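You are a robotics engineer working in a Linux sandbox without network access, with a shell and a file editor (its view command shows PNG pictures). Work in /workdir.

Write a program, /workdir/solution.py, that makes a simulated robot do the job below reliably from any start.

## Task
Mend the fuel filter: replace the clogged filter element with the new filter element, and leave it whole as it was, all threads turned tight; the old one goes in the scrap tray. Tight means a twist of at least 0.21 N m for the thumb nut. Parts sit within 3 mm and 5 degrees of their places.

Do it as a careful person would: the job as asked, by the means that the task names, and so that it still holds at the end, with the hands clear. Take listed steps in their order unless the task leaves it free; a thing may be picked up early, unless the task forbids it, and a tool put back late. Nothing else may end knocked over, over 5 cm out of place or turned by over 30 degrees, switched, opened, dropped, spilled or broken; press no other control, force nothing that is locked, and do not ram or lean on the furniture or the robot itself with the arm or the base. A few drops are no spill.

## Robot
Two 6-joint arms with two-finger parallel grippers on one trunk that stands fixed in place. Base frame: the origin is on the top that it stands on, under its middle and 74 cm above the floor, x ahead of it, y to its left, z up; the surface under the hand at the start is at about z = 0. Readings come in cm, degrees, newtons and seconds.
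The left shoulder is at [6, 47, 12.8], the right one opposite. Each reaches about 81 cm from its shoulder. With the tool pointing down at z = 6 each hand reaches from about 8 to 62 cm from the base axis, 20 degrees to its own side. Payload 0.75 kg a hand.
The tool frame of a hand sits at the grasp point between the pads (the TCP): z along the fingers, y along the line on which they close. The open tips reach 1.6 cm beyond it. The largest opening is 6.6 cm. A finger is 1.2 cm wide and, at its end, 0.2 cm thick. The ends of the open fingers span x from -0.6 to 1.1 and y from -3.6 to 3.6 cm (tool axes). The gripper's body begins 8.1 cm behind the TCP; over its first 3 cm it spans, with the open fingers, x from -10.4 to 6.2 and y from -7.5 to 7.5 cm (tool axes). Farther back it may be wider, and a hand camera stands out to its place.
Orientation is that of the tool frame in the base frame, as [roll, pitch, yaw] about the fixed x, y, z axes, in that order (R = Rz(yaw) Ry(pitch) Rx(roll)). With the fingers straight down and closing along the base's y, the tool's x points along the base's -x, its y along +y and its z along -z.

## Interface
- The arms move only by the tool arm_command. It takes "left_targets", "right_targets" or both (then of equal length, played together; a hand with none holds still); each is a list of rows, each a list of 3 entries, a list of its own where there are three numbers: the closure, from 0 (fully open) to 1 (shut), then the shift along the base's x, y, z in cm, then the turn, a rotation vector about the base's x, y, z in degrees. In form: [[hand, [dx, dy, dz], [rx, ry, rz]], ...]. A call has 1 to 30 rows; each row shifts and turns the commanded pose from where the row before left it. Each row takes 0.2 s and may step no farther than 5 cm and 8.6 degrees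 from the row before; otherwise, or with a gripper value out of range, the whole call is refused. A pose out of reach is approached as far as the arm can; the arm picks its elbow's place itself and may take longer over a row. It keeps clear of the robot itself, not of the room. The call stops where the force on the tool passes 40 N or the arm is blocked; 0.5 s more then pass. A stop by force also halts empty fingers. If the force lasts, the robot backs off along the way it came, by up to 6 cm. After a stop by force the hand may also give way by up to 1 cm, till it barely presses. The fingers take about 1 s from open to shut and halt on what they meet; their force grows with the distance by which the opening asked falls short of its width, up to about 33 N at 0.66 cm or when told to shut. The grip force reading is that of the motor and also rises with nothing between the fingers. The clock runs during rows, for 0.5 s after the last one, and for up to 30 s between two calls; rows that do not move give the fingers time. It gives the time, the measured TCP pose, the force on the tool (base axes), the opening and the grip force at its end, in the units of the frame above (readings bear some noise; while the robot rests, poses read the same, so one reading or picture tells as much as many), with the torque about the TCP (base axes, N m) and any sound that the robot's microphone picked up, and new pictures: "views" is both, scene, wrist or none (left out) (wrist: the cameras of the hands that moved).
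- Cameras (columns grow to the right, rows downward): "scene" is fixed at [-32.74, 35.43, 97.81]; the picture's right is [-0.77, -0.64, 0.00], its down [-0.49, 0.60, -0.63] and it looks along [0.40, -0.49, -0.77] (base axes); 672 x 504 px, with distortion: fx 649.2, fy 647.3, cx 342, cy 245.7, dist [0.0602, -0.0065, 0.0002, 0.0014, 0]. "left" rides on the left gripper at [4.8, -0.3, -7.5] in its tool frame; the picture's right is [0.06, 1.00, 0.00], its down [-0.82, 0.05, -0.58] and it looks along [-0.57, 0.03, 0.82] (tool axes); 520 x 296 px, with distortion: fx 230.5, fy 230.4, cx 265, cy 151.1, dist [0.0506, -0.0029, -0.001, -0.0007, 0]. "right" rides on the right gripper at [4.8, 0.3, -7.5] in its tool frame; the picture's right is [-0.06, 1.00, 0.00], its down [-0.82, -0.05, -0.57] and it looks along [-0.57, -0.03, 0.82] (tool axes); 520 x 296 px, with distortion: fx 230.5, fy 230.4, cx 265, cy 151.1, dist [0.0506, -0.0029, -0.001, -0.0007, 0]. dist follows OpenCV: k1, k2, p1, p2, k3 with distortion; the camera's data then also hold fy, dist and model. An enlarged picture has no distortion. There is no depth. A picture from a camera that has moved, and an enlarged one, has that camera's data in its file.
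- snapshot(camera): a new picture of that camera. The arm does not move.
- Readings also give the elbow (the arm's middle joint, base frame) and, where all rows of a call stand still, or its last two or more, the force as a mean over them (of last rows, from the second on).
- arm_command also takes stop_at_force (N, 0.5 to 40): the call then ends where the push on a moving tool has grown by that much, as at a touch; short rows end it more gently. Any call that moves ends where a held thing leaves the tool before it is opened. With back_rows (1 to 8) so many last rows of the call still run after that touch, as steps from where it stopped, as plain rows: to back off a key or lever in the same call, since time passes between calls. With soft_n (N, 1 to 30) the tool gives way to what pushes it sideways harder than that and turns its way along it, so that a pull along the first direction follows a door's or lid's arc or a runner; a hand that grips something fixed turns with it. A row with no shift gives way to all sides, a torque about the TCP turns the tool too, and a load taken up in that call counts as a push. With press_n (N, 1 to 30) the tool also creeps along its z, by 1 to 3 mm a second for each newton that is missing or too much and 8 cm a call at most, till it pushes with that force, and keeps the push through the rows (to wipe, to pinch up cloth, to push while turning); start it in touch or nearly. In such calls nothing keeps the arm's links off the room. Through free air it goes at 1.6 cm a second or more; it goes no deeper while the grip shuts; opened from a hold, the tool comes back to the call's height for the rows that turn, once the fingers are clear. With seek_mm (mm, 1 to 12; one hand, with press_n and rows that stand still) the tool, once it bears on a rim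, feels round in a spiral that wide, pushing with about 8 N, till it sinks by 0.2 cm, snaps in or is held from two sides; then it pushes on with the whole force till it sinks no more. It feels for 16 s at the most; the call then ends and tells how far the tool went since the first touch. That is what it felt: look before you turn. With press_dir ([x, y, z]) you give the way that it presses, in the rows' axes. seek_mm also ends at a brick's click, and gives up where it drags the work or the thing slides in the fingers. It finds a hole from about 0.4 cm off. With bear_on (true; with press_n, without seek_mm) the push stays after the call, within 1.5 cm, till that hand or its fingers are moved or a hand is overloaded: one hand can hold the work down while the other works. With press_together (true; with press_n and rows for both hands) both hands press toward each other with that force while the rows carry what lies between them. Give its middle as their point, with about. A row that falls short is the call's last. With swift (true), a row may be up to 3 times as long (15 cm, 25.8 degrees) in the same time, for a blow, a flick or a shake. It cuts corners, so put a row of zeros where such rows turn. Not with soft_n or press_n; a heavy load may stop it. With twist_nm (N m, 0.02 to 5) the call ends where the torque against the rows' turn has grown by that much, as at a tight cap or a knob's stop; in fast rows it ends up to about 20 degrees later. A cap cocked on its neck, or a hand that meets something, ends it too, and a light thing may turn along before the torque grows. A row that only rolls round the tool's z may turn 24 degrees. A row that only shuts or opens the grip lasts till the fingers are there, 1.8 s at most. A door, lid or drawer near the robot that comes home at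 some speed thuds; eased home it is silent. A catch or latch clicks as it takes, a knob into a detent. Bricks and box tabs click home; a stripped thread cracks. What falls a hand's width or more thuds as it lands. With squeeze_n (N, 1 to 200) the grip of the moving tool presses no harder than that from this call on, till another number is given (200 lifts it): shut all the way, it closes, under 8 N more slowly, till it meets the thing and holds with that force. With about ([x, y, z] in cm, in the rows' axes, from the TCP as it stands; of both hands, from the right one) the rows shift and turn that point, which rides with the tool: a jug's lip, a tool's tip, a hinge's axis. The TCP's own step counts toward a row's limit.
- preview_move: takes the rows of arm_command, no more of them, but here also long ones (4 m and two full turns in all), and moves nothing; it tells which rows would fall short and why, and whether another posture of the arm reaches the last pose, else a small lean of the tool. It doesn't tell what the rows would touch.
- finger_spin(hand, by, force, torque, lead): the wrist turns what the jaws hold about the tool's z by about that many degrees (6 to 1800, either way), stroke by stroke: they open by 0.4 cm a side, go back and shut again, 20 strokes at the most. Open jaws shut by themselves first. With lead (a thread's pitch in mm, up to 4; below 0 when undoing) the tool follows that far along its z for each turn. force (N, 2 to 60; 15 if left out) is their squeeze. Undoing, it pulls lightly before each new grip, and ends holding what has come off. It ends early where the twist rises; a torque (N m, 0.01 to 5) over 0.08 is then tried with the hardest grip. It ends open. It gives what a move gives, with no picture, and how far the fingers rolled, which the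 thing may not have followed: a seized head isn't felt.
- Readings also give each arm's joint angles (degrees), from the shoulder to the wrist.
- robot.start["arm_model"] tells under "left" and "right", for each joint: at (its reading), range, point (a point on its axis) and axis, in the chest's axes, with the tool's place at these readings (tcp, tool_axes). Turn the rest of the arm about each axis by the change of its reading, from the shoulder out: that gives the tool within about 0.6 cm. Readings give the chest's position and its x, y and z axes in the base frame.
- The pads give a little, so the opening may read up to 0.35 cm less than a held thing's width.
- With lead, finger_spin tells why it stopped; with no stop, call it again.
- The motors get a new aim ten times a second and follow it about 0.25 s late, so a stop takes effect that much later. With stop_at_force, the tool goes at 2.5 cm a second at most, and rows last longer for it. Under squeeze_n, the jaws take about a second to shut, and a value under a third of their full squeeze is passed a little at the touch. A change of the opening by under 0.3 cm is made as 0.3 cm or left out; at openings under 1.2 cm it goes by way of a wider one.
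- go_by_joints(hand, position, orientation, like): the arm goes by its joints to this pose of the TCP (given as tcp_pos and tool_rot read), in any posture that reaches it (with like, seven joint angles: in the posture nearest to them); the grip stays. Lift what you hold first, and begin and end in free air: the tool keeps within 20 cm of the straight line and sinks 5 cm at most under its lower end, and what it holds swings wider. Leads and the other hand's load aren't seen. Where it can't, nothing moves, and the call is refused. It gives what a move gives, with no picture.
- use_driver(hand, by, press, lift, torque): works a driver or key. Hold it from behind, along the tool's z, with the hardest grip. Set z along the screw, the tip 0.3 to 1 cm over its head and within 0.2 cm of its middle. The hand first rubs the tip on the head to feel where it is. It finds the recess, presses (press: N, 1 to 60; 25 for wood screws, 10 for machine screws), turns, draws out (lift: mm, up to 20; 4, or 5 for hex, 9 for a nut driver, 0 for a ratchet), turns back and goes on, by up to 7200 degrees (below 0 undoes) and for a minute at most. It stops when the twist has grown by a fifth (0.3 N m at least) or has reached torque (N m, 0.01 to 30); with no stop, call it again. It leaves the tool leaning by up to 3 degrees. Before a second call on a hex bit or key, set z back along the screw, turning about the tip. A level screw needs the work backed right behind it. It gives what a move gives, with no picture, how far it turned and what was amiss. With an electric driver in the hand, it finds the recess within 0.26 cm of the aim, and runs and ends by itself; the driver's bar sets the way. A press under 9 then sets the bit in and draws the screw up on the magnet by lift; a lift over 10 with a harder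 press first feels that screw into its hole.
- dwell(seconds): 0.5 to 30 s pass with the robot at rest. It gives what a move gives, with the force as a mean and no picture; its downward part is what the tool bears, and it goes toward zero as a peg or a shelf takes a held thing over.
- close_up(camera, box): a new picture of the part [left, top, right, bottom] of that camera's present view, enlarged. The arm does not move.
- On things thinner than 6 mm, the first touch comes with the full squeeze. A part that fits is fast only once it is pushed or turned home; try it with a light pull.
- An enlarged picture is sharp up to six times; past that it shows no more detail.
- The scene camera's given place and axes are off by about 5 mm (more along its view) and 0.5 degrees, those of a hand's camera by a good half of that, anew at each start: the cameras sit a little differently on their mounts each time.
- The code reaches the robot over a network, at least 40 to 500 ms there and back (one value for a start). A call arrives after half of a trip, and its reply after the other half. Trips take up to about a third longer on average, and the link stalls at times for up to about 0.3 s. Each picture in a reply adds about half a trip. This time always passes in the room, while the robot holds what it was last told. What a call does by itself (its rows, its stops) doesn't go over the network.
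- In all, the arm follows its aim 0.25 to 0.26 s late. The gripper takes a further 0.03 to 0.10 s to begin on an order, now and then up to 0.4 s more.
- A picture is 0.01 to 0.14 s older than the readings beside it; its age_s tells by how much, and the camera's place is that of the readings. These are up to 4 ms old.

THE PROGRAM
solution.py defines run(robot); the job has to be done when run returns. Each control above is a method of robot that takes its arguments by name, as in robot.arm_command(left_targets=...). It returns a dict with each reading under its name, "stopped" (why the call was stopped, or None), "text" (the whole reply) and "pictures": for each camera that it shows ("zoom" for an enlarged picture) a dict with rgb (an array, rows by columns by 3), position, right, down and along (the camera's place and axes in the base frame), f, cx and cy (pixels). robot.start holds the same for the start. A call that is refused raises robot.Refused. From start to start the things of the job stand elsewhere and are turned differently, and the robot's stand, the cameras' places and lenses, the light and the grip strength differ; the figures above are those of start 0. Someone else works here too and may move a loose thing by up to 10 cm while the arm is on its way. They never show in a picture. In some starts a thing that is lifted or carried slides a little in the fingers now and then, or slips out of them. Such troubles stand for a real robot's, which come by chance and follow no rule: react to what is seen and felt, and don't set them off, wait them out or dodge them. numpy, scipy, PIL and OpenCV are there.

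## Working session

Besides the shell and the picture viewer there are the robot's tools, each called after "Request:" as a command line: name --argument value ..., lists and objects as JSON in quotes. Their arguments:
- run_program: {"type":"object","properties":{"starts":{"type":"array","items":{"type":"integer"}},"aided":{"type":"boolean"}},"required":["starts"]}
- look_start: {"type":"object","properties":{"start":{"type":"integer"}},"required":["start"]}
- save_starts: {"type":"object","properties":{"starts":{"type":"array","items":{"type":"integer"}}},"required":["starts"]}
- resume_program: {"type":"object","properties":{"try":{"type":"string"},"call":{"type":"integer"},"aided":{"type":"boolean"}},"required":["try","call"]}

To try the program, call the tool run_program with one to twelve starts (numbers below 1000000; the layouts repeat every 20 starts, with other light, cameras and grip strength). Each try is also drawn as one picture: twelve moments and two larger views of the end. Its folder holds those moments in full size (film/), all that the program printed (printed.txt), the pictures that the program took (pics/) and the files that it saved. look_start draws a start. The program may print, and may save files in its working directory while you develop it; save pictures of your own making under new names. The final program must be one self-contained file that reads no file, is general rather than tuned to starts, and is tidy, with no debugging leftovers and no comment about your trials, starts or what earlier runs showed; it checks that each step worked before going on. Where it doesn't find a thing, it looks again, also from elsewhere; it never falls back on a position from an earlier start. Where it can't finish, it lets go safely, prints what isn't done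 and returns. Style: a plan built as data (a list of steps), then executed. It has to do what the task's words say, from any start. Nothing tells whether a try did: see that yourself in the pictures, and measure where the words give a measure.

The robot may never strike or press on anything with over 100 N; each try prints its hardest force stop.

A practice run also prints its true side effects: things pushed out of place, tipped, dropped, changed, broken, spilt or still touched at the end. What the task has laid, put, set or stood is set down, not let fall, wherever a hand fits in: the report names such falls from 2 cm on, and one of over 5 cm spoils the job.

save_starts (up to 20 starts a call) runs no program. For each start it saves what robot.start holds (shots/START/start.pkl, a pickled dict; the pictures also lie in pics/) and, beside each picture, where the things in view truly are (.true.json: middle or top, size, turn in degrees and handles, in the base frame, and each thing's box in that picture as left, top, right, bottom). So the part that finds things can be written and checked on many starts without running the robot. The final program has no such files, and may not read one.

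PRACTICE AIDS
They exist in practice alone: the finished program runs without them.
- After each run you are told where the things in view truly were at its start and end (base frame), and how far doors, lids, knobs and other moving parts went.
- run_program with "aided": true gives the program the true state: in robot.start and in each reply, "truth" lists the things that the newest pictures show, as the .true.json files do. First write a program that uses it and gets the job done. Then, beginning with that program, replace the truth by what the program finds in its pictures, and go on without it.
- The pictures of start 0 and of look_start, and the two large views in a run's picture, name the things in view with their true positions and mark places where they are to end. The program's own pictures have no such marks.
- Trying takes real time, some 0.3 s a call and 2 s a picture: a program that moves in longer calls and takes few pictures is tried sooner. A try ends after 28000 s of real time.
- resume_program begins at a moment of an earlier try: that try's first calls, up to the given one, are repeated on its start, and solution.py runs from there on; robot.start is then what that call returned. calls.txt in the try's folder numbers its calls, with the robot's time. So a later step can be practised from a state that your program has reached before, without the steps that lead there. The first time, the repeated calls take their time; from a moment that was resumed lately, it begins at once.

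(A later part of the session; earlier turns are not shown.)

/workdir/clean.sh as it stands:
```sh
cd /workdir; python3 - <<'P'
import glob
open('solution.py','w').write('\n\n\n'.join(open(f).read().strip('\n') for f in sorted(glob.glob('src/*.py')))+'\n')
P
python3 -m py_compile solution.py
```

```bash
cd /workdir && cat src/30_vision.py src/35_finding.py src/45_eyes.py
```

```text
# ---------------------------------------------------------------- seeing

def given_pose(picture):
    return axes_frame([picture["right"], picture["down"], picture["along"]], picture["position"])


class View:
    """A picture, and the pose of the camera that took it."""

    def __init__(self, picture, pose):
        self.rgb, self.pose = picture["rgb"], pose
        self.size = np.array(self.rgb.shape[1::-1])
        self.focal = picture["f"]
        self.matrix = np.array([[picture["f"], 0, picture["cx"]],
                                [0, picture.get("fy", picture["f"]), picture["cy"]], [0, 0, 1]])
        self.distortion = np.array(picture.get("dist", np.zeros(5)), float)
        self.colour = cv2.GaussianBlur(self.rgb.astype(np.float32), (0, 0), 0.8)
        self.tones = np.dstack([self.colour.max(2), self.colour[..., 0] - self.colour[..., 2]])
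        self.blind = np.zeros(self.rgb.shape[:2], np.uint8)

    @property
    def eye(self):
        return self.pose[:3, 3]

    def depth(self, points):
        return (np.asarray(points) - self.eye) @ self.pose[:3, 2]

    def pixels(self, points):
        local = (np.asarray(points) - self.eye) @ self.pose[:3, :3]
        x, y = (local[..., k] / np.maximum(local[..., 2], 0.5) for k in (0, 1))
        k1, k2, p1, p2, _ = self.distortion
        r2 = np.minimum(x * x + y * y, 4.0)
        gain = 1 + k1 * r2 + k2 * r2 * r2
        bent = np.stack([x * gain + 2 * p1 * x * y + p2 * (r2 + 2 * x * x),
                         y * gain + p1 * (r2 + 2 * y * y) + 2 * p2 * x * y], -1)
        return bent * self.matrix.diagonal()[:2] + self.matrix[:2, 2]

    def sample(self, image, pixels):
        pixels = np.asarray(pixels, np.float32)
        grid = pixels if pixels.ndim == 3 else pixels[None]
        values = cv2.remap(image, grid[..., 0], grid[..., 1], cv2.INTER_LINEAR, borderMode=cv2.BORDER_REPLICATE)
        return values if pixels.ndim == 3 else values[0]

    def shows(self, pixels):
        inside = ((pixels > 3) & (pixels < self.size - 4)).all(-1)
        return inside & (self.sample(self.blind, pixels) == 0)

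    def paint(self, image, points, value):
        """Fill the hull of these points in an image of the view."""
        hull = cv2.convexHull(np.clip(self.pixels(points), -1e4, 1e4).round().astype(np.int32))
        cv2.fillConvexPoly(image, hull, value)

    def blank(self, points):
        """Disregard what lies behind the hull of these points."""
        self.paint(self.blind, points, 255)


def outline(view, model, pose, others=()):
    """The edge points of a model (shapes, each at its height) that nothing hides from the camera."""
    eye = apply(inv(pose), view.eye)
    rows = np.vstack([shape.edges(eye - (0, 0, z)) + np.r_[0, 0, z, np.zeros(7)] for shape, z in model])
    for shape, place in [(shape, pose @ shift(z=z)) for shape, z in model] + list(others):
        rows = rows[~shape.hides(apply(inv(place), view.eye), apply(inv(place) @ pose, rows[:, :3]))]
    return rows


def in_picture(view, rows, pose):
    """The pixels of edge points and their outward normals in the picture."""
    pixels, ahead, outside = (view.pixels(apply(pose, rows[:, :3] + 0.01 * step))
                              for step in (0, rows[:, 3:6], rows[:, 6:9]))
    normals = unit(ahead - pixels)[:, ::-1] * (-1, 1)
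    return pixels, normals * np.sign(((outside - pixels) * normals).sum(1))[:, None]


def contrast(slopes, tones):
    """How much the changes in brightness and in yellowness speak for an edge of each tone."""
    light, yellow = slopes[..., 0], slopes[..., 1]
    return np.select([tones == DARK, tones == BRIGHT, tones == BRASS], [light, -light, -yellow], abs(light))


def nearest_edges(view, pixels, normals, tones, reach):
    """For each point, how far along its normal the best edge lies, and how clear that is (0 to 1)."""
    steps = np.arange(-reach - 2, reach + 2.01, 0.5)
    line = pixels[:, None] + steps[None, :, None] * normals[:, None]
    across = (normals[:, ::-1] * (-1, 1))[:, None]
    profile = sum(view.sample(view.tones, line + side * across) for side in (-1.5, 0, 1.5)) / 3
    rise, steps = contrast(profile[:, 4:] - profile[:, :-4], tones[:, None]), steps[3:-3]
    level = np.where(tones[:, None] == BRASS, 30, (profile[:, 5:-1, 0] + profile[:, 1:-5, 0]) / 6 + 8)
    before, middle, after = rise[:, :-2], rise[:, 1:-1], rise[:, 2:]
    clear = np.where((middle >= before) & (middle > after), np.clip(middle / level, 0, 1), 0)
    best = np.arange(len(pixels)), np.argmax(clear * np.exp(-0.5 * (steps / reach) ** 2), 1)
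    bend = np.minimum(before[best] - 2 * middle[best] + after[best], -1e-6)
    return steps[best[1]] + 0.25 * np.clip((before[best] - after[best]) / bend, -2, 2), clear[best]


def best_slide(view, rows, pose, span):
    """The slide across the picture, of up to span pixels, that lays an outline best on its edges."""
    stride = max(1.0, span / 22)
    pixels, normals = in_picture(view, rows[::2], pose)
    smooth = cv2.GaussianBlur(view.tones, (0, 0), max(1.0, stride))
    grid = np.arange(-span, span + 0.01, stride)
    slides = np.stack(np.meshgrid(grid, grid), -1).reshape(-1, 2)
    spots = pixels[None] + slides[:, None]
    slopes = view.sample(smooth, spots + stride * normals) - view.sample(smooth, spots - stride * normals)
    votes = np.clip(contrast(slopes, rows[None, ::2, 9]), -10, 25) * view.shows(spots)
    return slides[np.argmax(votes.sum(1) * (1 - 0.15 * (norm(slides, axis=1) / span) ** 2))]


Fit = namedtuple("Fit", "pose weight support count")


def fit(view, model, pose, freedom, pivot, search=0.0, reach=0.4, others=()):
    """Lay a model's outline on the picture's edges.

    freedom is how far the pose may be off along and about the axes of pivot, a frame given in the pose's own.
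    search and reach (cm) bound the first slide of the whole outline and each point's look for its edge.
    support is the share of the points in view that end on an edge.
    """
    start, nothing = pose @ pivot, Fit(pose, np.zeros((6, 6)), 0.0, 0)
    scale = view.focal / max(view.depth(start[:3, 3]), 4.0)
    rows = outline(view, model, pose, others)
    if len(rows) < 12:
        return nothing
    if search:
        pose = shift(*view.pose[:3, :2] @ best_slide(view, rows, pose, search * scale) / scale) @ pose
    prior = np.diag(1 / np.array(freedom, float) ** 2)
    nudges = [pivot @ from_vector(v) @ inv(pivot) for v in np.eye(6) * 1e-3]
    for span in np.geomspace(max(reach * scale, 2.5), 2.0, 6):
        rows = outline(view, model, pose, others)
        if len(rows) >= 12:
            rows = rows[view.shows(view.pixels(apply(pose, rows[:, :3])))]
        if len(rows) < 12:
            return nothing
        pixels, normals = in_picture(view, rows, pose)
        offsets, clear = nearest_edges(view, pixels, normals, rows[:, 9], span)
        jacobian = np.stack([((view.pixels(apply(pose @ nudge, rows[:, :3])) - pixels) * normals).sum(1) * 1e3
                             for nudge in nudges], 1)
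        step, spread = np.zeros(6), max(0.6, span / 4)
        for _ in range(5):
            misses = offsets - jacobian @ step
            weights = np.where(clear > 0.12, clear, 0) / (1 + (misses / spread) ** 2) / (2.5 * spread) ** 2
            weight = jacobian.T @ (weights[:, None] * jacobian)
            step = np.linalg.solve(weight + prior,
                                   jacobian.T @ (weights * offsets) - prior @ to_vector(inv(start) @ pose @ pivot))
        pose = pose @ pivot @ from_vector(step) @ inv(pivot)
    good = (clear > 0.15) & (abs(misses) < max(1.0, 0.055 * scale))
    return Fit(pose, weight, good.mean(), good.sum())


# ---------------------------------------------------------------- finding things on the table

PLAIN, BLACK, YELLOW, RED, UNSEEN = range(5)
TABLE_LOW, TABLE_HIGH = np.array([-18.0, -72.0]), np.array([66.0, 72.0])


def drum(radius, low, high):
    """Points that enclose a cylinder."""
    angles = np.arange(16) * np.pi / 8
    return np.vstack([Lathe.spun((radius, z), angles) for z in (low, high)])


def block(x, y, low, high):
    return np.array([(a, b, z) for a in (-x, x) for b in (-y, y) for z in (low, high)])


def table_grid(low, high, cell, z=0.0):
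    x, y = np.meshgrid(*(np.arange(a, b, cell) for a, b in zip(low, high)), indexing="ij")
    return np.dstack([x, y, np.full_like(x, z)])


def top_view(view, image, grid, unseen):
    """What an image of the view shows at each point of a grid."""
    pixels = view.pixels(grid)
    ahead = view.depth(grid) > 0.55 * norm(grid - view.eye, axis=-1)
    values = cv2.remap(image, *pixels.astype(np.float32).transpose(2, 0, 1), cv2.INTER_NEAREST)
    return np.where(view.shows(pixels) & ahead, values, unseen).astype(np.uint8)


def balanced(view):
    """The picture's colours as shares of the bare table's."""
    grid = table_grid((0, -45), (40, 45), 1.0)
    seen = top_view(view, np.ones_like(view.blind), grid, 0) > 0
    colours = view.sample(view.colour, view.pixels(grid))[seen] if seen.sum() > 200 else view.colour.reshape(-1, 3)
    light = colours.mean(1)
    return view.colour / np.median(colours[light > 0.6 * np.percentile(light, 90)], axis=0)


def colour_classes(view):
    red, green, blue = balanced(view).transpose(2, 0, 1)
    reddish = (red > 1.3 * green + 0.08) & (red - green > 2.5 * (green - blue))
    yellowish = (red + green > 3.1 * blue + 0.08) & (red > 0.9 * green)
    return np.select([reddish, yellowish, red + green + blue < 1.25], [RED, YELLOW, BLACK], PLAIN).astype(np.uint8)


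def stencil(eye, pieces, pose, level, cell):
    """The colour classes of a thing and of a margin round it, as the eye sees them against a level."""
    outlines = []
    for points, colour in sorted(((apply(pose, points), colour) for points, colour in pieces),
                                 key=lambda piece: (piece[0].mean(0) - eye) @ pose[:3, 2] *
                                 np.sign((eye - pose[:3, 3]) @ pose[:3, 2])):
        cast = eye[:2] + (points[:, :2] - eye[:2]) * ((eye[2] - level) / (eye[2] - points[:, 2]))[:, None]
        outlines.append(((cast - pose[:2, 3]) / cell, colour))
    half = int(max(abs(points).max() for points, _ in outlines)) + 6
    image = np.full((2 * half + 1,) * 2, UNSEEN, np.uint8)
    for points, colour in outlines:
        cv2.fillConvexPoly(image, cv2.convexHull(((points[:, ::-1] + half) * 16).astype(np.int32)), colour, shift=4)
    distance = cv2.distanceTransform((image == UNSEEN).astype(np.uint8), cv2.DIST_L2, 3)
    return image, (distance > 1) & (distance < 4.5)


Match = namedtuple("Match", "score pose")


def matches(view, pieces, postures, known=(), low=TABLE_LOW, high=TABLE_HIGH):
    """The places where a thing of these coloured pieces may be, best first, with a score up to 1.

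    known are the pieces, in the base frame, of other things that must not be taken for it.
    """
    classes, colours, found = colour_classes(view), [colour for _, colour in pieces], []
    for points, colour in known:
        if colour in colours:
            view.paint(classes, points, UNSEEN)
    cell, reach = 0.3, 11
    for posture in postures:
        heights = np.vstack([apply(posture, points) for points, _ in pieces])[:, 2]
        if view.eye[2] < heights.max() + 6:
            continue
        level = heights.mean()
        tiles = table_grid(low + reach * cell, high + reach * cell, 2 * reach * cell)
        ground = top_view(view, classes, table_grid(low, high + 2 * reach * cell, cell, level), UNSEEN)
        coloured = cv2.dilate(np.uint8(np.isin(ground, colours)), np.ones((2 * reach + 1,) * 2))
        for index in np.argwhere(coloured[reach::2 * reach, reach::2 * reach][:len(tiles), :len(tiles[0])]):
            tile = shift(*tiles[tuple(index)]) @ posture
            image, margin = stencil(view.eye, pieces, tile, level, cell)
            span = (len(image) // 2 + reach) * cell
            grid = table_grid(tile[:2, 3] - span, tile[:2, 3] + span + cell / 2, cell, level)
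            seen = top_view(view, classes, grid, UNSEEN)
            tests = [(image == colour, seen == colour) for colour in set(colours)
                     if (image == colour).sum() > min(60, 0.2 * (image != UNSEEN).sum())]
            tests.append((margin, ~np.isin(seen, colours)))
            shares = [cv2.matchTemplate(np.float32(np.where(seen == UNSEEN, 0.4, right)),
                                        np.float32(where / where.sum()), cv2.TM_CCORR) for where, right in tests]
            scores = np.prod(np.maximum(shares, 0), axis=0) ** (2 / len(shares))
            best = np.unravel_index(scores.argmax(), scores.shape)
            found.append(Match(scores[best], shift(*(np.array(best) - reach) * cell) @ tile))
    return distinct(found)


def distinct(found):
    """The best matches that lie apart from each other."""
    kept = []
    for match in sorted(found, key=lambda match: -match.score):
        if match.score > 0.2 and all(norm(match.pose[:2, 3] - other.pose[:2, 3]) > 4 for other in kept):
            kept.append(match)
    return kept


FILTER_PIECES = [(block(6.5, 5, 0, 0.6), BLACK), (drum(3.7, 0.6, 10.8), BLACK),
                 (drum(1.6, 10.8, 13.2), BLACK), (drum(1.6, 13.2, 14.4), YELLOW)]
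NEW_PIECES = [(drum(2.7, 0, 0.3), BLACK), (drum(2.65, 0.3, 7.9), YELLOW), (drum(2.7, 7.9, 8.2), BLACK)]
OLD_PIECES = [(drum(2.7, 0, 8.2), BLACK)]
COVER_PIECES = [(drum(3.7, 0, 4), BLACK), (drum(1.6, 4, 5.8), BLACK)]
NUT_PIECES = [(drum(1.6, 0.5, 1.8), YELLOW)]
TRAY_PIECES = [(block(7.5, 6.5, 0, 3.5), RED)]


class Table:
    """Where the pictures have shown bare table."""

    CELL = 0.5

    def __init__(self):
        self.grid = table_grid(TABLE_LOW, TABLE_HIGH, self.CELL)
        self.bare = np.zeros(self.grid.shape[:2], np.uint8)
        self.rooms = np.zeros(self.bare.shape)

    def add(self, view):
        colour = balanced(view)
        light = colour.mean(2) + 0.01
        relief = cv2.morphologyEx(light, cv2.MORPH_GRADIENT, np.ones((3, 3)))
        even = (light > 0.5) & (np.ptp(colour, axis=2) < 0.13 * light) & (relief < 0.09 * light)
        seen = top_view(view, cv2.erode(np.uint8(even), np.ones((3, 3))), self.grid, 0)
        disc = cv2.getStructuringElement(cv2.MORPH_ELLIPSE, (11, 11))
        self.note(self.bare | cv2.morphologyEx(seen, cv2.MORPH_OPEN, disc))

    def strike_out(self, place):
        self.note(self.bare & (norm(self.grid[..., :2] - place[:2, 3], axis=2) > 4))

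    def note(self, bare):
        inside, outside = (cv2.distanceTransform(cells, cv2.DIST_L2, 5) for cells in (bare, 1 - bare))
        self.bare, self.rooms = bare, (inside - outside) * self.CELL

    def room(self, points):
        """How far each point is from the bare table's border; below 0 outside it."""
        index = ((np.asarray(points)[..., :2] - TABLE_LOW) / self.CELL).round().astype(int)
        index = np.clip(index, 0, np.array(self.bare.shape) - 1)
        return self.rooms[index[..., 0], index[..., 1]]


# ---------------------------------------------------------------- cameras

class Link:
    """The robot, with its newest readings."""

    def __init__(self, robot):
        self.robot, self.reply = robot, dict(robot.start)

    def call(self, name, **arguments):
        try:
            reply = getattr(self.robot, name)(**arguments)
        except self.robot.Refused as refusal:
            raise Trouble(f"{name} was refused: {refusal}") from refusal
        self.reply.update(reply)
        return reply


class Camera:
    """The scene camera, or the one on an arm."""

    def __init__(self, link, arm=None):
        self.link, self.arm, self.name = link, arm, arm.side if arm else "scene"
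        self.lens = link.robot.start["pictures"][self.name]
        self.stand = given_pose(self.lens)

    def pose(self):
        return self.arm.pose() @ self.arm.mount if self.arm else self.stand

    def correct(self, seen, true):
        """Swing the fixed camera so that a point that it saw at seen is where it truly is."""
        eye = self.stand[:3, 3]
        self.stand = shift(*eye) @ swing(seen - eye, true - eye) @ shift(*-eye) @ self.stand

    def view(self, picture, fingers=False):
        view = View(picture, self.pose())
        if self.arm and not fingers:
            for side in (1, -1):
                view.blank(apply(self.arm.pose(), (FINGER + (0, self.arm.value("width") / 2, 0)) * (1, side, 1)))
        return view

    def look(self):
        return self.view(self.link.call("snapshot", camera=self.name)["pictures"][self.name])

    def look_at(self, points, fingers=False):
        """An enlarged picture that holds these points."""
        whole = View(self.lens, self.pose())
        pixels = np.clip(whole.pixels(points), 0, whole.size)
        half = whole.size / 2 * np.clip((np.ptp(pixels, axis=0) / whole.size).max(), 1 / 5, 1)
        middle = np.clip((pixels.min(0) + pixels.max(0)) / 2, half, whole.size - half)
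        box = np.r_[middle - half, middle + half].round().astype(int).tolist()
        return self.view(self.link.call("close_up", camera=self.name, box=box)["pictures"]["zoom"], fingers)


def around(pose, radius, low, high):
    """Points that enclose a cylinder about the pose's z."""
    return apply(pose, drum(radius, low, high))


Sighting = namedtuple("Sighting", "joints seen root")
PIVOT = shift(z=10)  # the point of the filter that its fits turn about


class Calibration:
    """An arm's joint offsets, its camera's mount and the filter's place, from what that camera saw."""

    def __init__(self, arm, filter_pose):
        self.arm, self.filter = arm, filter_pose
        self.first_filter, self.state = filter_pose, np.zeros(15)
        self.of_filter, self.of_fingers = [], []
        self.usual = [arm.solve(hand_pose(arm.shoulder * (1, 1, 0) + r * heading(arm.facing((20, 0))) + (0, 0, 14),
                                          arm.facing((20, 0)))) for r in (35, 50)]

    def sighting(self, view, found, pivot, floor):
        """floor: the doubt, in cm and degrees, that is left however sharp the picture is."""
        doubt = inv(found.weight + 1e-3 * np.eye(6)) + np.diag(np.repeat(floor, 3) ** 2)
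        return Sighting(self.arm.joints(), inv(view.pose) @ found.pose @ pivot,
                        np.linalg.cholesky(inv(doubt)).T)

    def add_filter(self, view, found):
        self.of_filter.append(self.sighting(view, found, PIVOT, (0.02, 0.05)))
        self.solve()

    def add_fingers(self, view, found):
        self.of_fingers.append(self.sighting(view, found, shift(), (0.02, 0.05)))
        self.solve()

    def unpack(self, state):
        place = shift(*state[12:14]) @ self.first_filter @ turn(z=state[14])
        return state[:6], self.arm.given_mount @ from_vector(state[6:12]), place

    def misfit(self, state):
        offsets, mount, place = self.unpack(state)
        chain = self.arm.chain
        parts = [state / np.r_[4, 1, 1, 4, 1, 5, [0.25] * 3, [0.35] * 3, 1.5, 1.5, 10]]
        parts += [change(chain(joints)[0], chain(joints + offsets)[0])[:3] / 0.6 for joints in self.usual]
        parts += [s.root @ to_vector(inv(mount @ s.seen)) for s in self.of_fingers]
        parts += [s.root @ to_vector(inv(chain(s.joints + offsets)[0] @ mount @ s.seen) @ place @ PIVOT)
                  for s in self.of_filter]
        return np.concatenate(parts)

    def solve(self):
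        self.state = least_squares(self.misfit, self.state, loss="soft_l1", f_scale=3.0, max_nfev=20).x
        self.arm.offsets, self.arm.mount, self.filter = self.unpack(self.state)
```

```bash
cd /workdir && sed -n 76,132p src/60_hand.py
```

```text
        if apart(self.arm.pose(), goal) > 6 or self.arm.pose()[2, 3] < 28:
            self.travel(goal)

    def advance(self, goal, way=-UP, beyond=0.0):
        """Go in small steps along way to goal and on by beyond, until the tool bears on something.

        Returns how far short of the goal it was held up, or None.
        """
        def short():
            return (goal - self.arm.pose())[:3, 3] @ way

        pushes, length = [], short() + beyond
        for left in np.linspace(length, 0, int(abs(length) / 0.4) + 2)[1:]:
            self.check(self.arm.follow([shift(*(beyond - left) * way) @ goal]))
            pushes.append(-self.arm.value("contact_force") @ way)
            if pushes[-1] - np.median(pushes[-6:-1] or pushes) > TOUCH:
                return short()
            self.arm.learn()
        return short() if short() > 0.7 else None

    # ---- choosing poses

    def reaches(self, pose, spare=EASY, bulk=HAND):
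        points = apply(pose, bulk)
        if self.arm.spare(pose) < spare or past_pole(points) or self.bench.behind(points).max() > WALL:
            return False
        if any(norm(change(pose, other) / (4, 4, 4, 30, 30, 30)) < 1 for other in self.barred):
            return False
        joints = self.arm.solve(pose)
        return joints is not None and self.arm.leeway(joints) > 8

    def vantage(self, target, back=9.0, above=18.0, roll=0.0):
        """A pose from which the camera looks down on a point, tilted no more than the reach calls for; or None."""
        for share in (1, 0.5, 0):
            for tilt in (0, 10, 20, 30, 40):
                pose = self.raised(shift(*target) @ turn(z=self.arm.facing(target)) @ turn(y=-tilt) @
                                   turn(z=-share * roll) @ hand_pose((-back, 0, above), 0))
                if self.reaches(pose) and not trapped(apply(pose, HAND), self.arm.shoulder):
                    return pose
        return None

    def alike(self, part, place, rolls=range(-135, 136, 15)):
        """The poses of a part at a place, spun about its axis by these rolls of the wrist."""
        return part.alike(place, self.arm.facing(place[:3, 3]) - np.array(rolls))

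    def stance(self, part, poses, grip):
        """The handiest tool pose that grips a part so in one of these poses, which are all alike; or None."""
        tools, bulk = poses @ inv(grip.hold), hand_bulk(grip.opening)
        heights = tools[:, 2, :3] @ bulk.T + tools[:, 2, 3:]
        tools = tools[(tools[:, 2, 2] < -0.47) & (heights[:, :len(PALM)].min(1) > 1.2) & (heights.min(1) > 0.2)]
        tools = [tool for tool in tools if self.arm.spare(tool) > EASY]
        if not tools:
            return None
        facing, on_filter, options = self.arm.facing(poses[0, :3, 3]), self.bench.on_filter(poses[0]), []
        obstacles, retreat = self.bench.obstacles(part, not on_filter), standoff(part, grip.hold) @ shift(z=-2)
        swept = np.vstack([apply(retreat @ shift(z=z), PALM) for z in (0, 2)])
        for tool in tools:
```

```bash
cd /workdir && ./clean.sh && awk 'length>120' solution.py | wc -l; grep -n -i "debug\|trial\|pickle\|open(\|start [0-9]\|truth" solution.py; python3 -m pyflakes solution.py 2>&1 | head; wc -l solution.py; cp solution.py dev/clean_068.py; rm -rf dev/src_068; cp -r src dev/src_068
```

```text
0
python3.13: No module named pyflakes
1939 solution.py
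```

Request:
run_program --starts '[6000,6001,6002,6003,6004,6005,6006,6007,6008,6009]'

```text
start 6000: the program ran to its end; ended at 761 s after 501 calls; force stops 0; side effects: none; picture: runs/068_start6000/film.png
truly, at the start (base frame, cm): new filter element middle [12.9, -23.5, 4.1], turned -125.0 degrees; filter cover middle [12.0, -10.0, 9.7], turned -90.0 degrees; thumb nut middle [12.0, -10.0, 13.5], turned -90.0 degrees; scrap top [15.0, 11.0, 0.4], turned -90.0 degrees; duct tape middle [44.0, -65.0, 2.4], turned -30.0 degrees; valve pack middle [14.4, 26.0, 1.1], turned 180.0 degrees; leaflet middle [40.3, -6.0, 13.3], turned -72.0 degrees
truly, at the end (base frame, cm): filter cover middle [11.9, -10.0, 9.7], turned -89.0 degrees; thumb nut middle [12.0, -10.0, 13.5], turned 59.0 degrees; clogged filter element middle [15.0, 9.4, 4.5], turned -135.0 degrees; scrap top [15.0, 11.0, 0.4], turned -90.0 degrees; duct tape middle [44.0, -65.0, 2.4], turned -30.0 degrees; valve pack middle [14.4, 26.0, 1.1], turned 180.0 degrees
put the cover on: the cover is not where it was
Done: the filter is whole and tight with the new element, and the old one is in the scrap tray.

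start 6001: the program ran to its end; ended at 864 s after 519 calls; force stops 0; side effects: none; picture: runs/068_start6001/film.png
truly, at the start (base frame, cm): new filter element middle [37.2, -13.5, 4.1], turned -56.0 degrees; filter cover middle [27.0, 5.0, 9.7], turned -90.0 degrees; thumb nut middle [27.0, 5.0, 13.5], turned -90.0 degrees; scrap top [30.0, 26.0, 0.4], turned -90.0 degrees; scrap tray middle [30.0, 26.0, 1.8], turned -90.0 degrees; valve pack middle [29.4, 41.0, 1.1], turned 180.0 degrees; leaflet middle [59.1, -1.4, 13.3], turned -94.0 degrees; ball bearing middle [3.4, 9.0, 0.7], turned -97.0 degrees
truly, at the end (base frame, cm): filter cover middle [27.0, 5.0, 9.7], turned -93.0 degrees; thumb nut middle [27.0, 5.0, 13.5], turned 52.0 degrees; clogged filter element middle [30.4, 25.5, 4.5], turned -97.0 degrees; scrap top [30.0, 26.0, 0.4], turned -90.0 degrees; valve pack middle [29.4, 41.0, 1.1], turned 180.0 degrees; scrap tray middle [30.0, 26.0, 1.8], turned -90.0 degrees; duct tape middle [59.0, -50.0, 2.4], turned -30.0 degrees
set the cover aside: the cover slipped out of the fingers
Done: the filter is whole and tight with the new element, and the old one is in the scrap tray.

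start 6002: the program ran to its end; ended at 1088 s after 566 calls; force stops 0; side effects: none; picture: runs/068_start6002/film.png
truly, at the start (base frame, cm): new filter element middle [30.6, -14.7, 4.1], turned -28.0 degrees; filter cover middle [27.0, 5.0, 9.7], turned -90.0 degrees; thumb nut middle [27.0, 5.0, 13.5], turned -90.0 degrees; scrap top [30.0, 26.0, 0.4], turned -90.0 degrees; scrap tray middle [30.0, 26.0, 1.8], turned -90.0 degrees; valve pack middle [29.4, 41.0, 1.1], turned 180.0 degrees; leaflet middle [54.0, 9.1, 13.3], turned -86.0 degrees
truly, at the end (base frame, cm): filter cover middle [27.1, 5.0, 9.7], turned -96.0 degrees; thumb nut middle [27.0, 5.0, 13.5], turned 60.0 degrees; clogged filter element middle [30.4, 28.0, 4.5], turned -64.0 degrees; scrap top [30.0, 26.0, 0.4], turned -90.0 degrees; valve pack middle [29.4, 41.0, 1.1], turned 180.0 degrees; scrap tray middle [30.0, 26.0, 1.8], turned -90.0 degrees; duct tape middle [59.0, -50.0, 2.4], turned -30.0 degrees
put the cover on: the cover slipped out of the fingers
Done: the filter is whole and tight with the new element, and the old one is in the scrap tray.

start 6003: the program ran to its end; ended at 779 s after 499 calls; force stops 0; side effects: none; picture: runs/068_start6003/film.png
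truly, at the start (base frame, cm): new filter element middle [12.7, -10.9, 4.1], turned 139.0 degrees; filter cover middle [27.0, -15.0, 9.7], turned -90.0 degrees; thumb nut middle [27.0, -15.0, 13.5], turned -90.0 degrees; scrap top [30.0, 6.0, 0.4], turned -90.0 degrees; leaflet middle [45.0, -26.3, 13.3], turned -92.0 degrees; ball bearing middle [3.4, -11.0, 0.7], turned -97.0 degrees
truly, at the end (base frame, cm): filter cover middle [27.0, -15.1, 9.7], turned -80.0 degrees; thumb nut middle [27.0, -15.0, 13.5], turned 44.0 degrees; clogged filter element middle [30.4, 7.8, 4.5], turned -81.0 degrees; scrap top [30.0, 6.0, 0.4], turned -90.0 degrees; leaflet middle [45.0, -26.3, 13.3], turned -92.0 degrees; valve pack middle [29.4, 21.0, 1.1], turned 180.0 degrees
put the cover on: the cover slipped out of the fingers
Done: the filter is whole and tight with the new element, and the old one is in the scrap tray.

start 6004: the program ran to its end; ended at 865 s after 504 calls; force stops 0; side effects: none; picture: runs/068_start6004/film.png
truly, at the start (base frame, cm): new filter element middle [19.2, -10.4, 4.1], turned -13.0 degrees; filter cover middle [27.0, 5.0, 9.7], turned -90.0 degrees; thumb nut middle [27.0, 5.0, 13.5], turned -90.0 degrees; scrap top [30.0, 26.0, 0.4], turned -90.0 degrees; scrap tray middle [30.0, 26.0, 1.8], turned -90.0 degrees; leaflet middle [50.0, -3.0, 13.3], turned -92.0 degrees; valve pack middle [29.4, 41.0, 1.1], turned 180.0 degrees; ball bearing middle [3.4, 9.0, 0.7], turned -97.0 degrees
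truly, at the end (base frame, cm): filter cover middle [27.0, 5.1, 9.7], turned -90.0 degrees; thumb nut middle [27.0, 5.0, 13.5], turned 55.0 degrees; clogged filter element middle [29.7, 27.1, 4.5], turned -60.0 degrees; scrap top [30.0, 26.0, 0.4], turned -90.0 degrees; valve pack middle [29.4, 41.0, 1.1], turned 180.0 degrees; scrap tray middle [30.0, 26.0, 1.8], turned -90.0 degrees; duct tape middle [59.0, -50.0, 2.4], turned -30.0 degrees
set the cover aside: the cover slipped out of the fingers
Done: the filter is whole and tight with the new element, and the old one is in the scrap tray.

start 6005: the program ran to its end; ended at 733 s after 488 calls; force stops 0; side effects: none; picture: runs/068_start6005/film.png
truly, at the start (base frame, cm): new filter element middle [7.7, -24.8, 4.1], turned -128.0 degrees; filter cover middle [17.0, -15.0, 9.7], turned -90.0 degrees; thumb nut middle [17.0, -15.0, 13.5], turned -90.0 degrees; scrap top [20.0, 6.0, 0.4], turned -90.0 degrees; leaflet middle [42.8, -26.3, 13.3], turned -101.0 degrees; duct tape middle [49.0, -70.0, 2.4], turned -30.0 degrees; valve pack middle [19.4, 21.0, 1.1], turned 180.0 degrees
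truly, at the end (base frame, cm): filter cover middle [17.0, -15.0, 9.7], turned -86.0 degrees; thumb nut middle [17.0, -15.0, 13.5], turned 66.0 degrees; clogged filter element middle [19.9, 4.8, 4.5], turned -86.0 degrees; scrap top [20.0, 6.0, 0.4], turned -90.0 degrees; leaflet middle [42.8, -26.3, 13.3], turned -101.0 degrees; valve pack middle [19.4, 21.0, 1.1], turned 180.0 degrees; duct tape middle [49.0, -70.0, 2.4], turned -30.0 degrees
Done: the filter is whole and tight with the new element, and the old one is in the scrap tray.

start 6006: the program ran to its end; ended at 962 s after 537 calls; force stops 0; side effects: none; picture: runs/068_start6006/film.png
truly, at the start (base frame, cm): new filter element middle [26.2, -13.5, 4.1], turned 47.0 degrees; filter cover middle [27.0, 5.0, 9.7], turned -90.0 degrees; thumb nut middle [27.0, 5.0, 13.5], turned -90.0 degrees; scrap top [30.0, 26.0, 0.4], turned -90.0 degrees; scrap tray middle [30.0, 26.0, 1.8], turned -90.0 degrees; leaflet middle [54.5, 0.1, 13.3], turned -82.0 degrees; valve pack middle [29.4, 41.0, 1.1], turned 180.0 degrees; ball bearing middle [3.4, 9.0, 0.7], turned -97.0 degrees
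truly, at the end (base frame, cm): filter cover middle [27.0, 5.0, 9.7], turned -99.0 degrees; thumb nut middle [27.0, 5.0, 13.5], turned 62.0 degrees; clogged filter element middle [29.9, 27.2, 4.5], turned -66.0 degrees; scrap top [30.1, 25.9, 0.4], turned -90.0 degrees; valve pack middle [29.4, 41.0, 1.1], turned 180.0 degrees; scrap tray middle [30.1, 25.9, 1.8], turned -90.0 degrees; duct tape middle [59.0, -50.0, 2.4], turned -30.0 degrees
put the cover on: the cover is not where it was
start the thumb nut on its thread: the thumb nut slipped out of the fingers
Done: the filter is whole and tight with the new element, and the old one is in the scrap tray.

start 6007: the program ran to its end; ended at 813 s after 471 calls; force stops 0; side effects: none; picture: runs/068_start6007/film.png
truly, at the start (base frame, cm): new filter element middle [14.3, -24.4, 4.1], turned -136.0 degrees; filter cover middle [12.0, -10.0, 9.7], turned -90.0 degrees; thumb nut middle [12.0, -10.0, 13.5], turned -90.0 degrees; scrap top [15.0, 11.0, 0.4], turned -90.0 degrees; leaflet middle [41.5, -21.7, 13.3], turned -77.0 degrees; duct tape middle [44.0, -65.0, 2.4], turned -30.0 degrees; valve pack middle [14.4, 26.0, 1.1], turned 180.0 degrees
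truly, at the end (base frame, cm): filter cover middle [12.0, -10.0, 9.7], turned -85.0 degrees; thumb nut middle [12.0, -10.0, 13.5], turned 53.0 degrees; clogged filter element middle [14.9, 11.2, 4.5], turned -73.0 degrees; scrap top [15.0, 11.0, 0.4], turned -90.0 degrees; leaflet middle [41.5, -21.7, 13.3], turned -77.0 degrees; duct tape middle [44.0, -65.0, 2.4], turned -30.0 degrees; valve pack middle [14.4, 26.0, 1.1], turned 180.0 degrees
Done: the filter is whole and tight with the new element, and the old one is in the scrap tray.

start 6008: the program ran to its end; ended at 867 s after 486 calls; force stops 0; side effects: none; picture: runs/068_start6008/film.png
truly, at the start (base frame, cm): new filter element middle [21.5, -24.3, 4.1], turned 32.0 degrees; filter cover middle [12.0, -10.0, 9.7], turned -90.0 degrees; thumb nut middle [12.0, -10.0, 13.5], turned -90.0 degrees; scrap top [15.0, 11.0, 0.4], turned -90.0 degrees; duct tape middle [44.0, -65.0, 2.4], turned -30.0 degrees; leaflet middle [40.3, -16.1, 13.3], turned -91.0 degrees; valve pack middle [14.4, 26.0, 1.1], turned 180.0 degrees
truly, at the end (base frame, cm): filter cover middle [12.0, -10.0, 9.7], turned -83.0 degrees; thumb nut middle [12.0, -10.0, 13.5], turned 64.0 degrees; clogged filter element middle [15.2, 12.4, 4.5], turned -89.0 degrees; scrap top [15.0, 11.0, 0.4], turned -90.0 degrees; duct tape middle [44.0, -65.0, 2.4], turned -30.0 degrees; leaflet middle [40.3, -16.1, 13.3], turned -91.0 degrees; valve pack middle [14.4, 26.0, 1.1], turned 180.0 degrees
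start the thumb nut on its thread: the thumb nut is not where it was
Done: the filter is whole and tight with the new element, and the old one is in the scrap tray.

start 6009: the program ran to its end; ended at 754 s after 499 calls; force stops 0; side effects: none; picture: runs/068_start6009/film.png
truly, at the start (base frame, cm): new filter element middle [16.3, -24.6, 4.1], turned 92.0 degrees; filter cover middle [27.0, -15.0, 9.7], turned -90.0 degrees; thumb nut middle [27.0, -15.0, 13.5], turned -90.0 degrees; scrap top [30.0, 6.0, 0.4], turned -90.0 degrees; valve pack middle [29.4, 21.0, 1.1], turned 180.0 degrees; leaflet middle [53.7, -14.4, 13.3], turned -93.0 degrees
truly, at the end (base frame, cm): filter cover middle [27.0, -15.0, 9.7], turned -87.0 degrees; thumb nut middle [27.0, -15.0, 13.5], turned 38.0 degrees; clogged filter element middle [30.6, 6.3, 4.5], turned -81.0 degrees; scrap top [30.0, 6.1, 0.4], turned -90.0 degrees; valve pack middle [29.4, 21.0, 1.1], turned 180.0 degrees
Done: the filter is whole and tight with the new element, and the old one is in the scrap tray.
```

```bash
cd /workdir && python3 - <<'P'
from PIL import Image, ImageDraw
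ims=[]
for n in range(6000,6010):
    im=Image.open(f'runs/068_start{n}/film.png').convert('RGB')
    c=im.crop((0,600,640,1000)); ImageDraw.Draw(c).text((4,4),str(n),fill=(255,255,0)); ims.append(c)
for k,part in enumerate((ims[:6],ims[6:])):
    W=Image.new('RGB',(1280,400*((len(part)+1)//2)))
    for i,c in enumerate(part): W.paste(c,(640*(i%2),400*(i//2)))
    W.save(f'pics/ends_068_{k}.png')
P
cmp solution.py dev/clean_068.py && echo same; ls runs/068_start6000
```

```text
same
calls.txt
film
film.png
pics
printed.txt
solution.py
```

View /workdir/pics/ends_068_0.png

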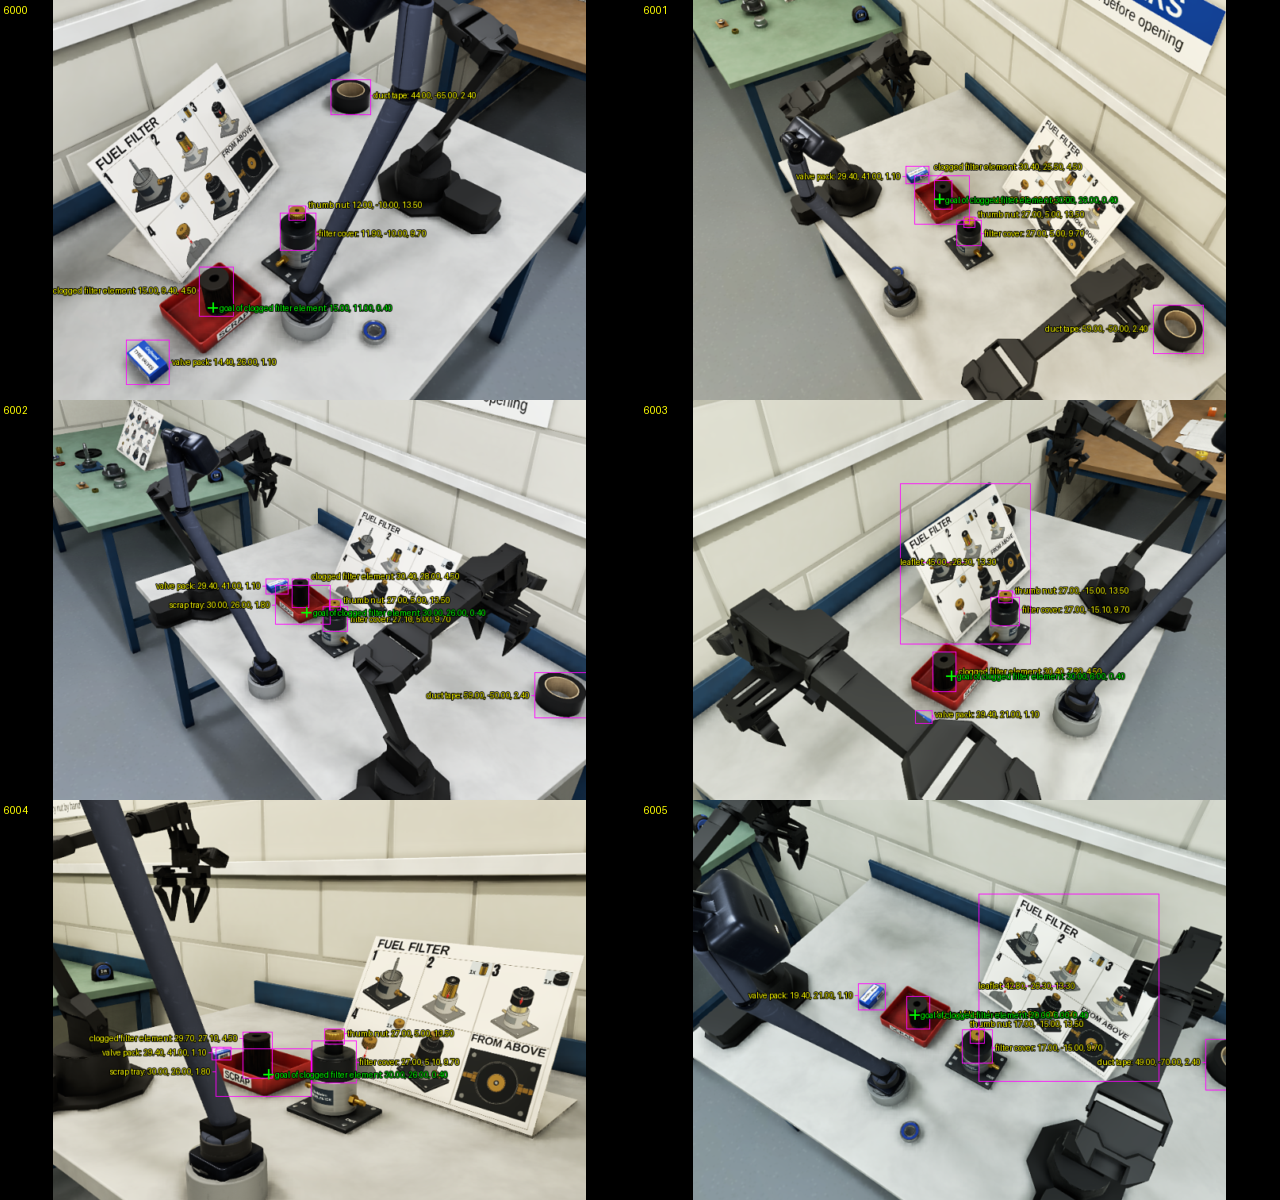

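View /workdir/pics/ends_068_1.png

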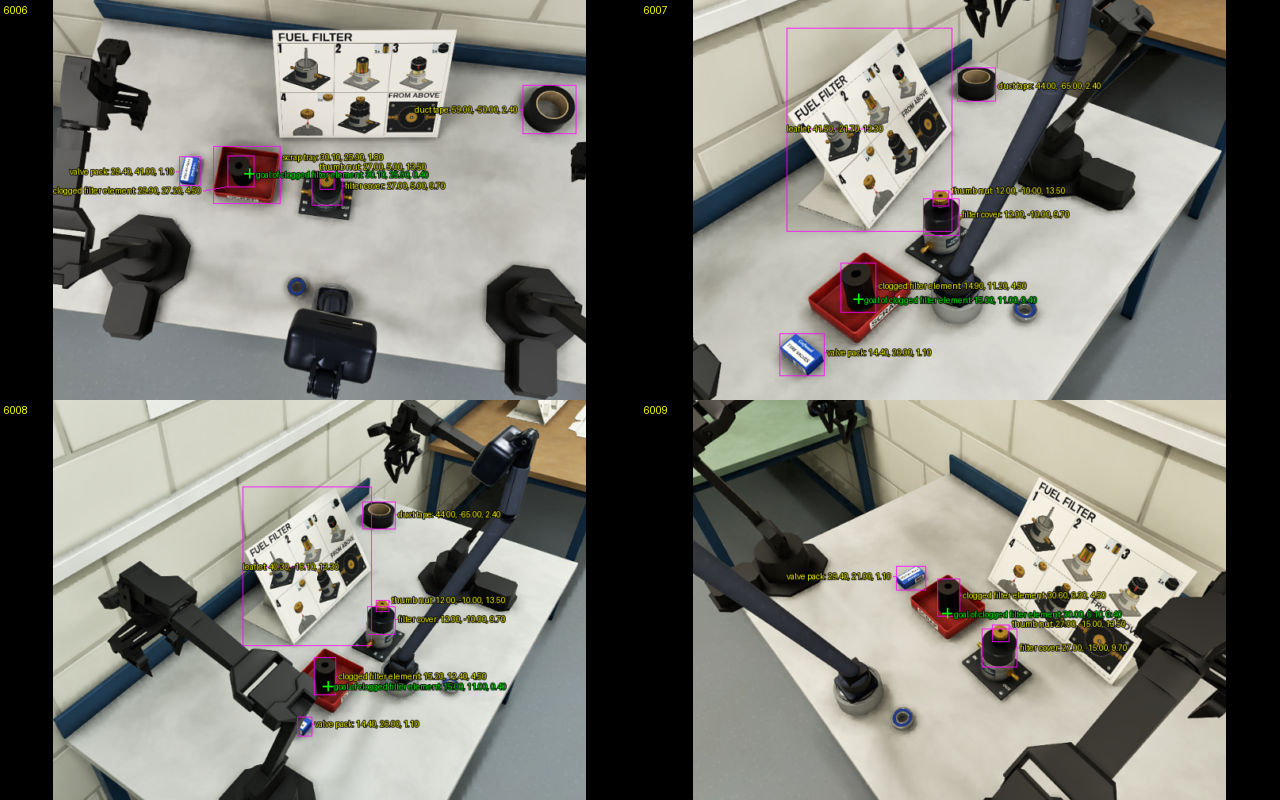

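```bash
cd /workdir && ls runs/068_start6000/film; python3 - <<'P'
from PIL import Image
W=Image.new('RGB',(1280,1800))
for i,n in enumerate((6000,6006,6008)):
    W.paste(Image.open(f'runs/068_start{n}/film.png').convert('RGB').crop((0,0,1280,600)),(0,600*i))
W.save('pics/moved_068.png')
P
```

```text
00_0s.png
01_25s.png
02_59s.png
03_85s.png
04_135s.png
05_171s.png
06_246s.png
07_310s.png
08_428s.png
09_538s.png
10_700s.png
11_761s.png
```

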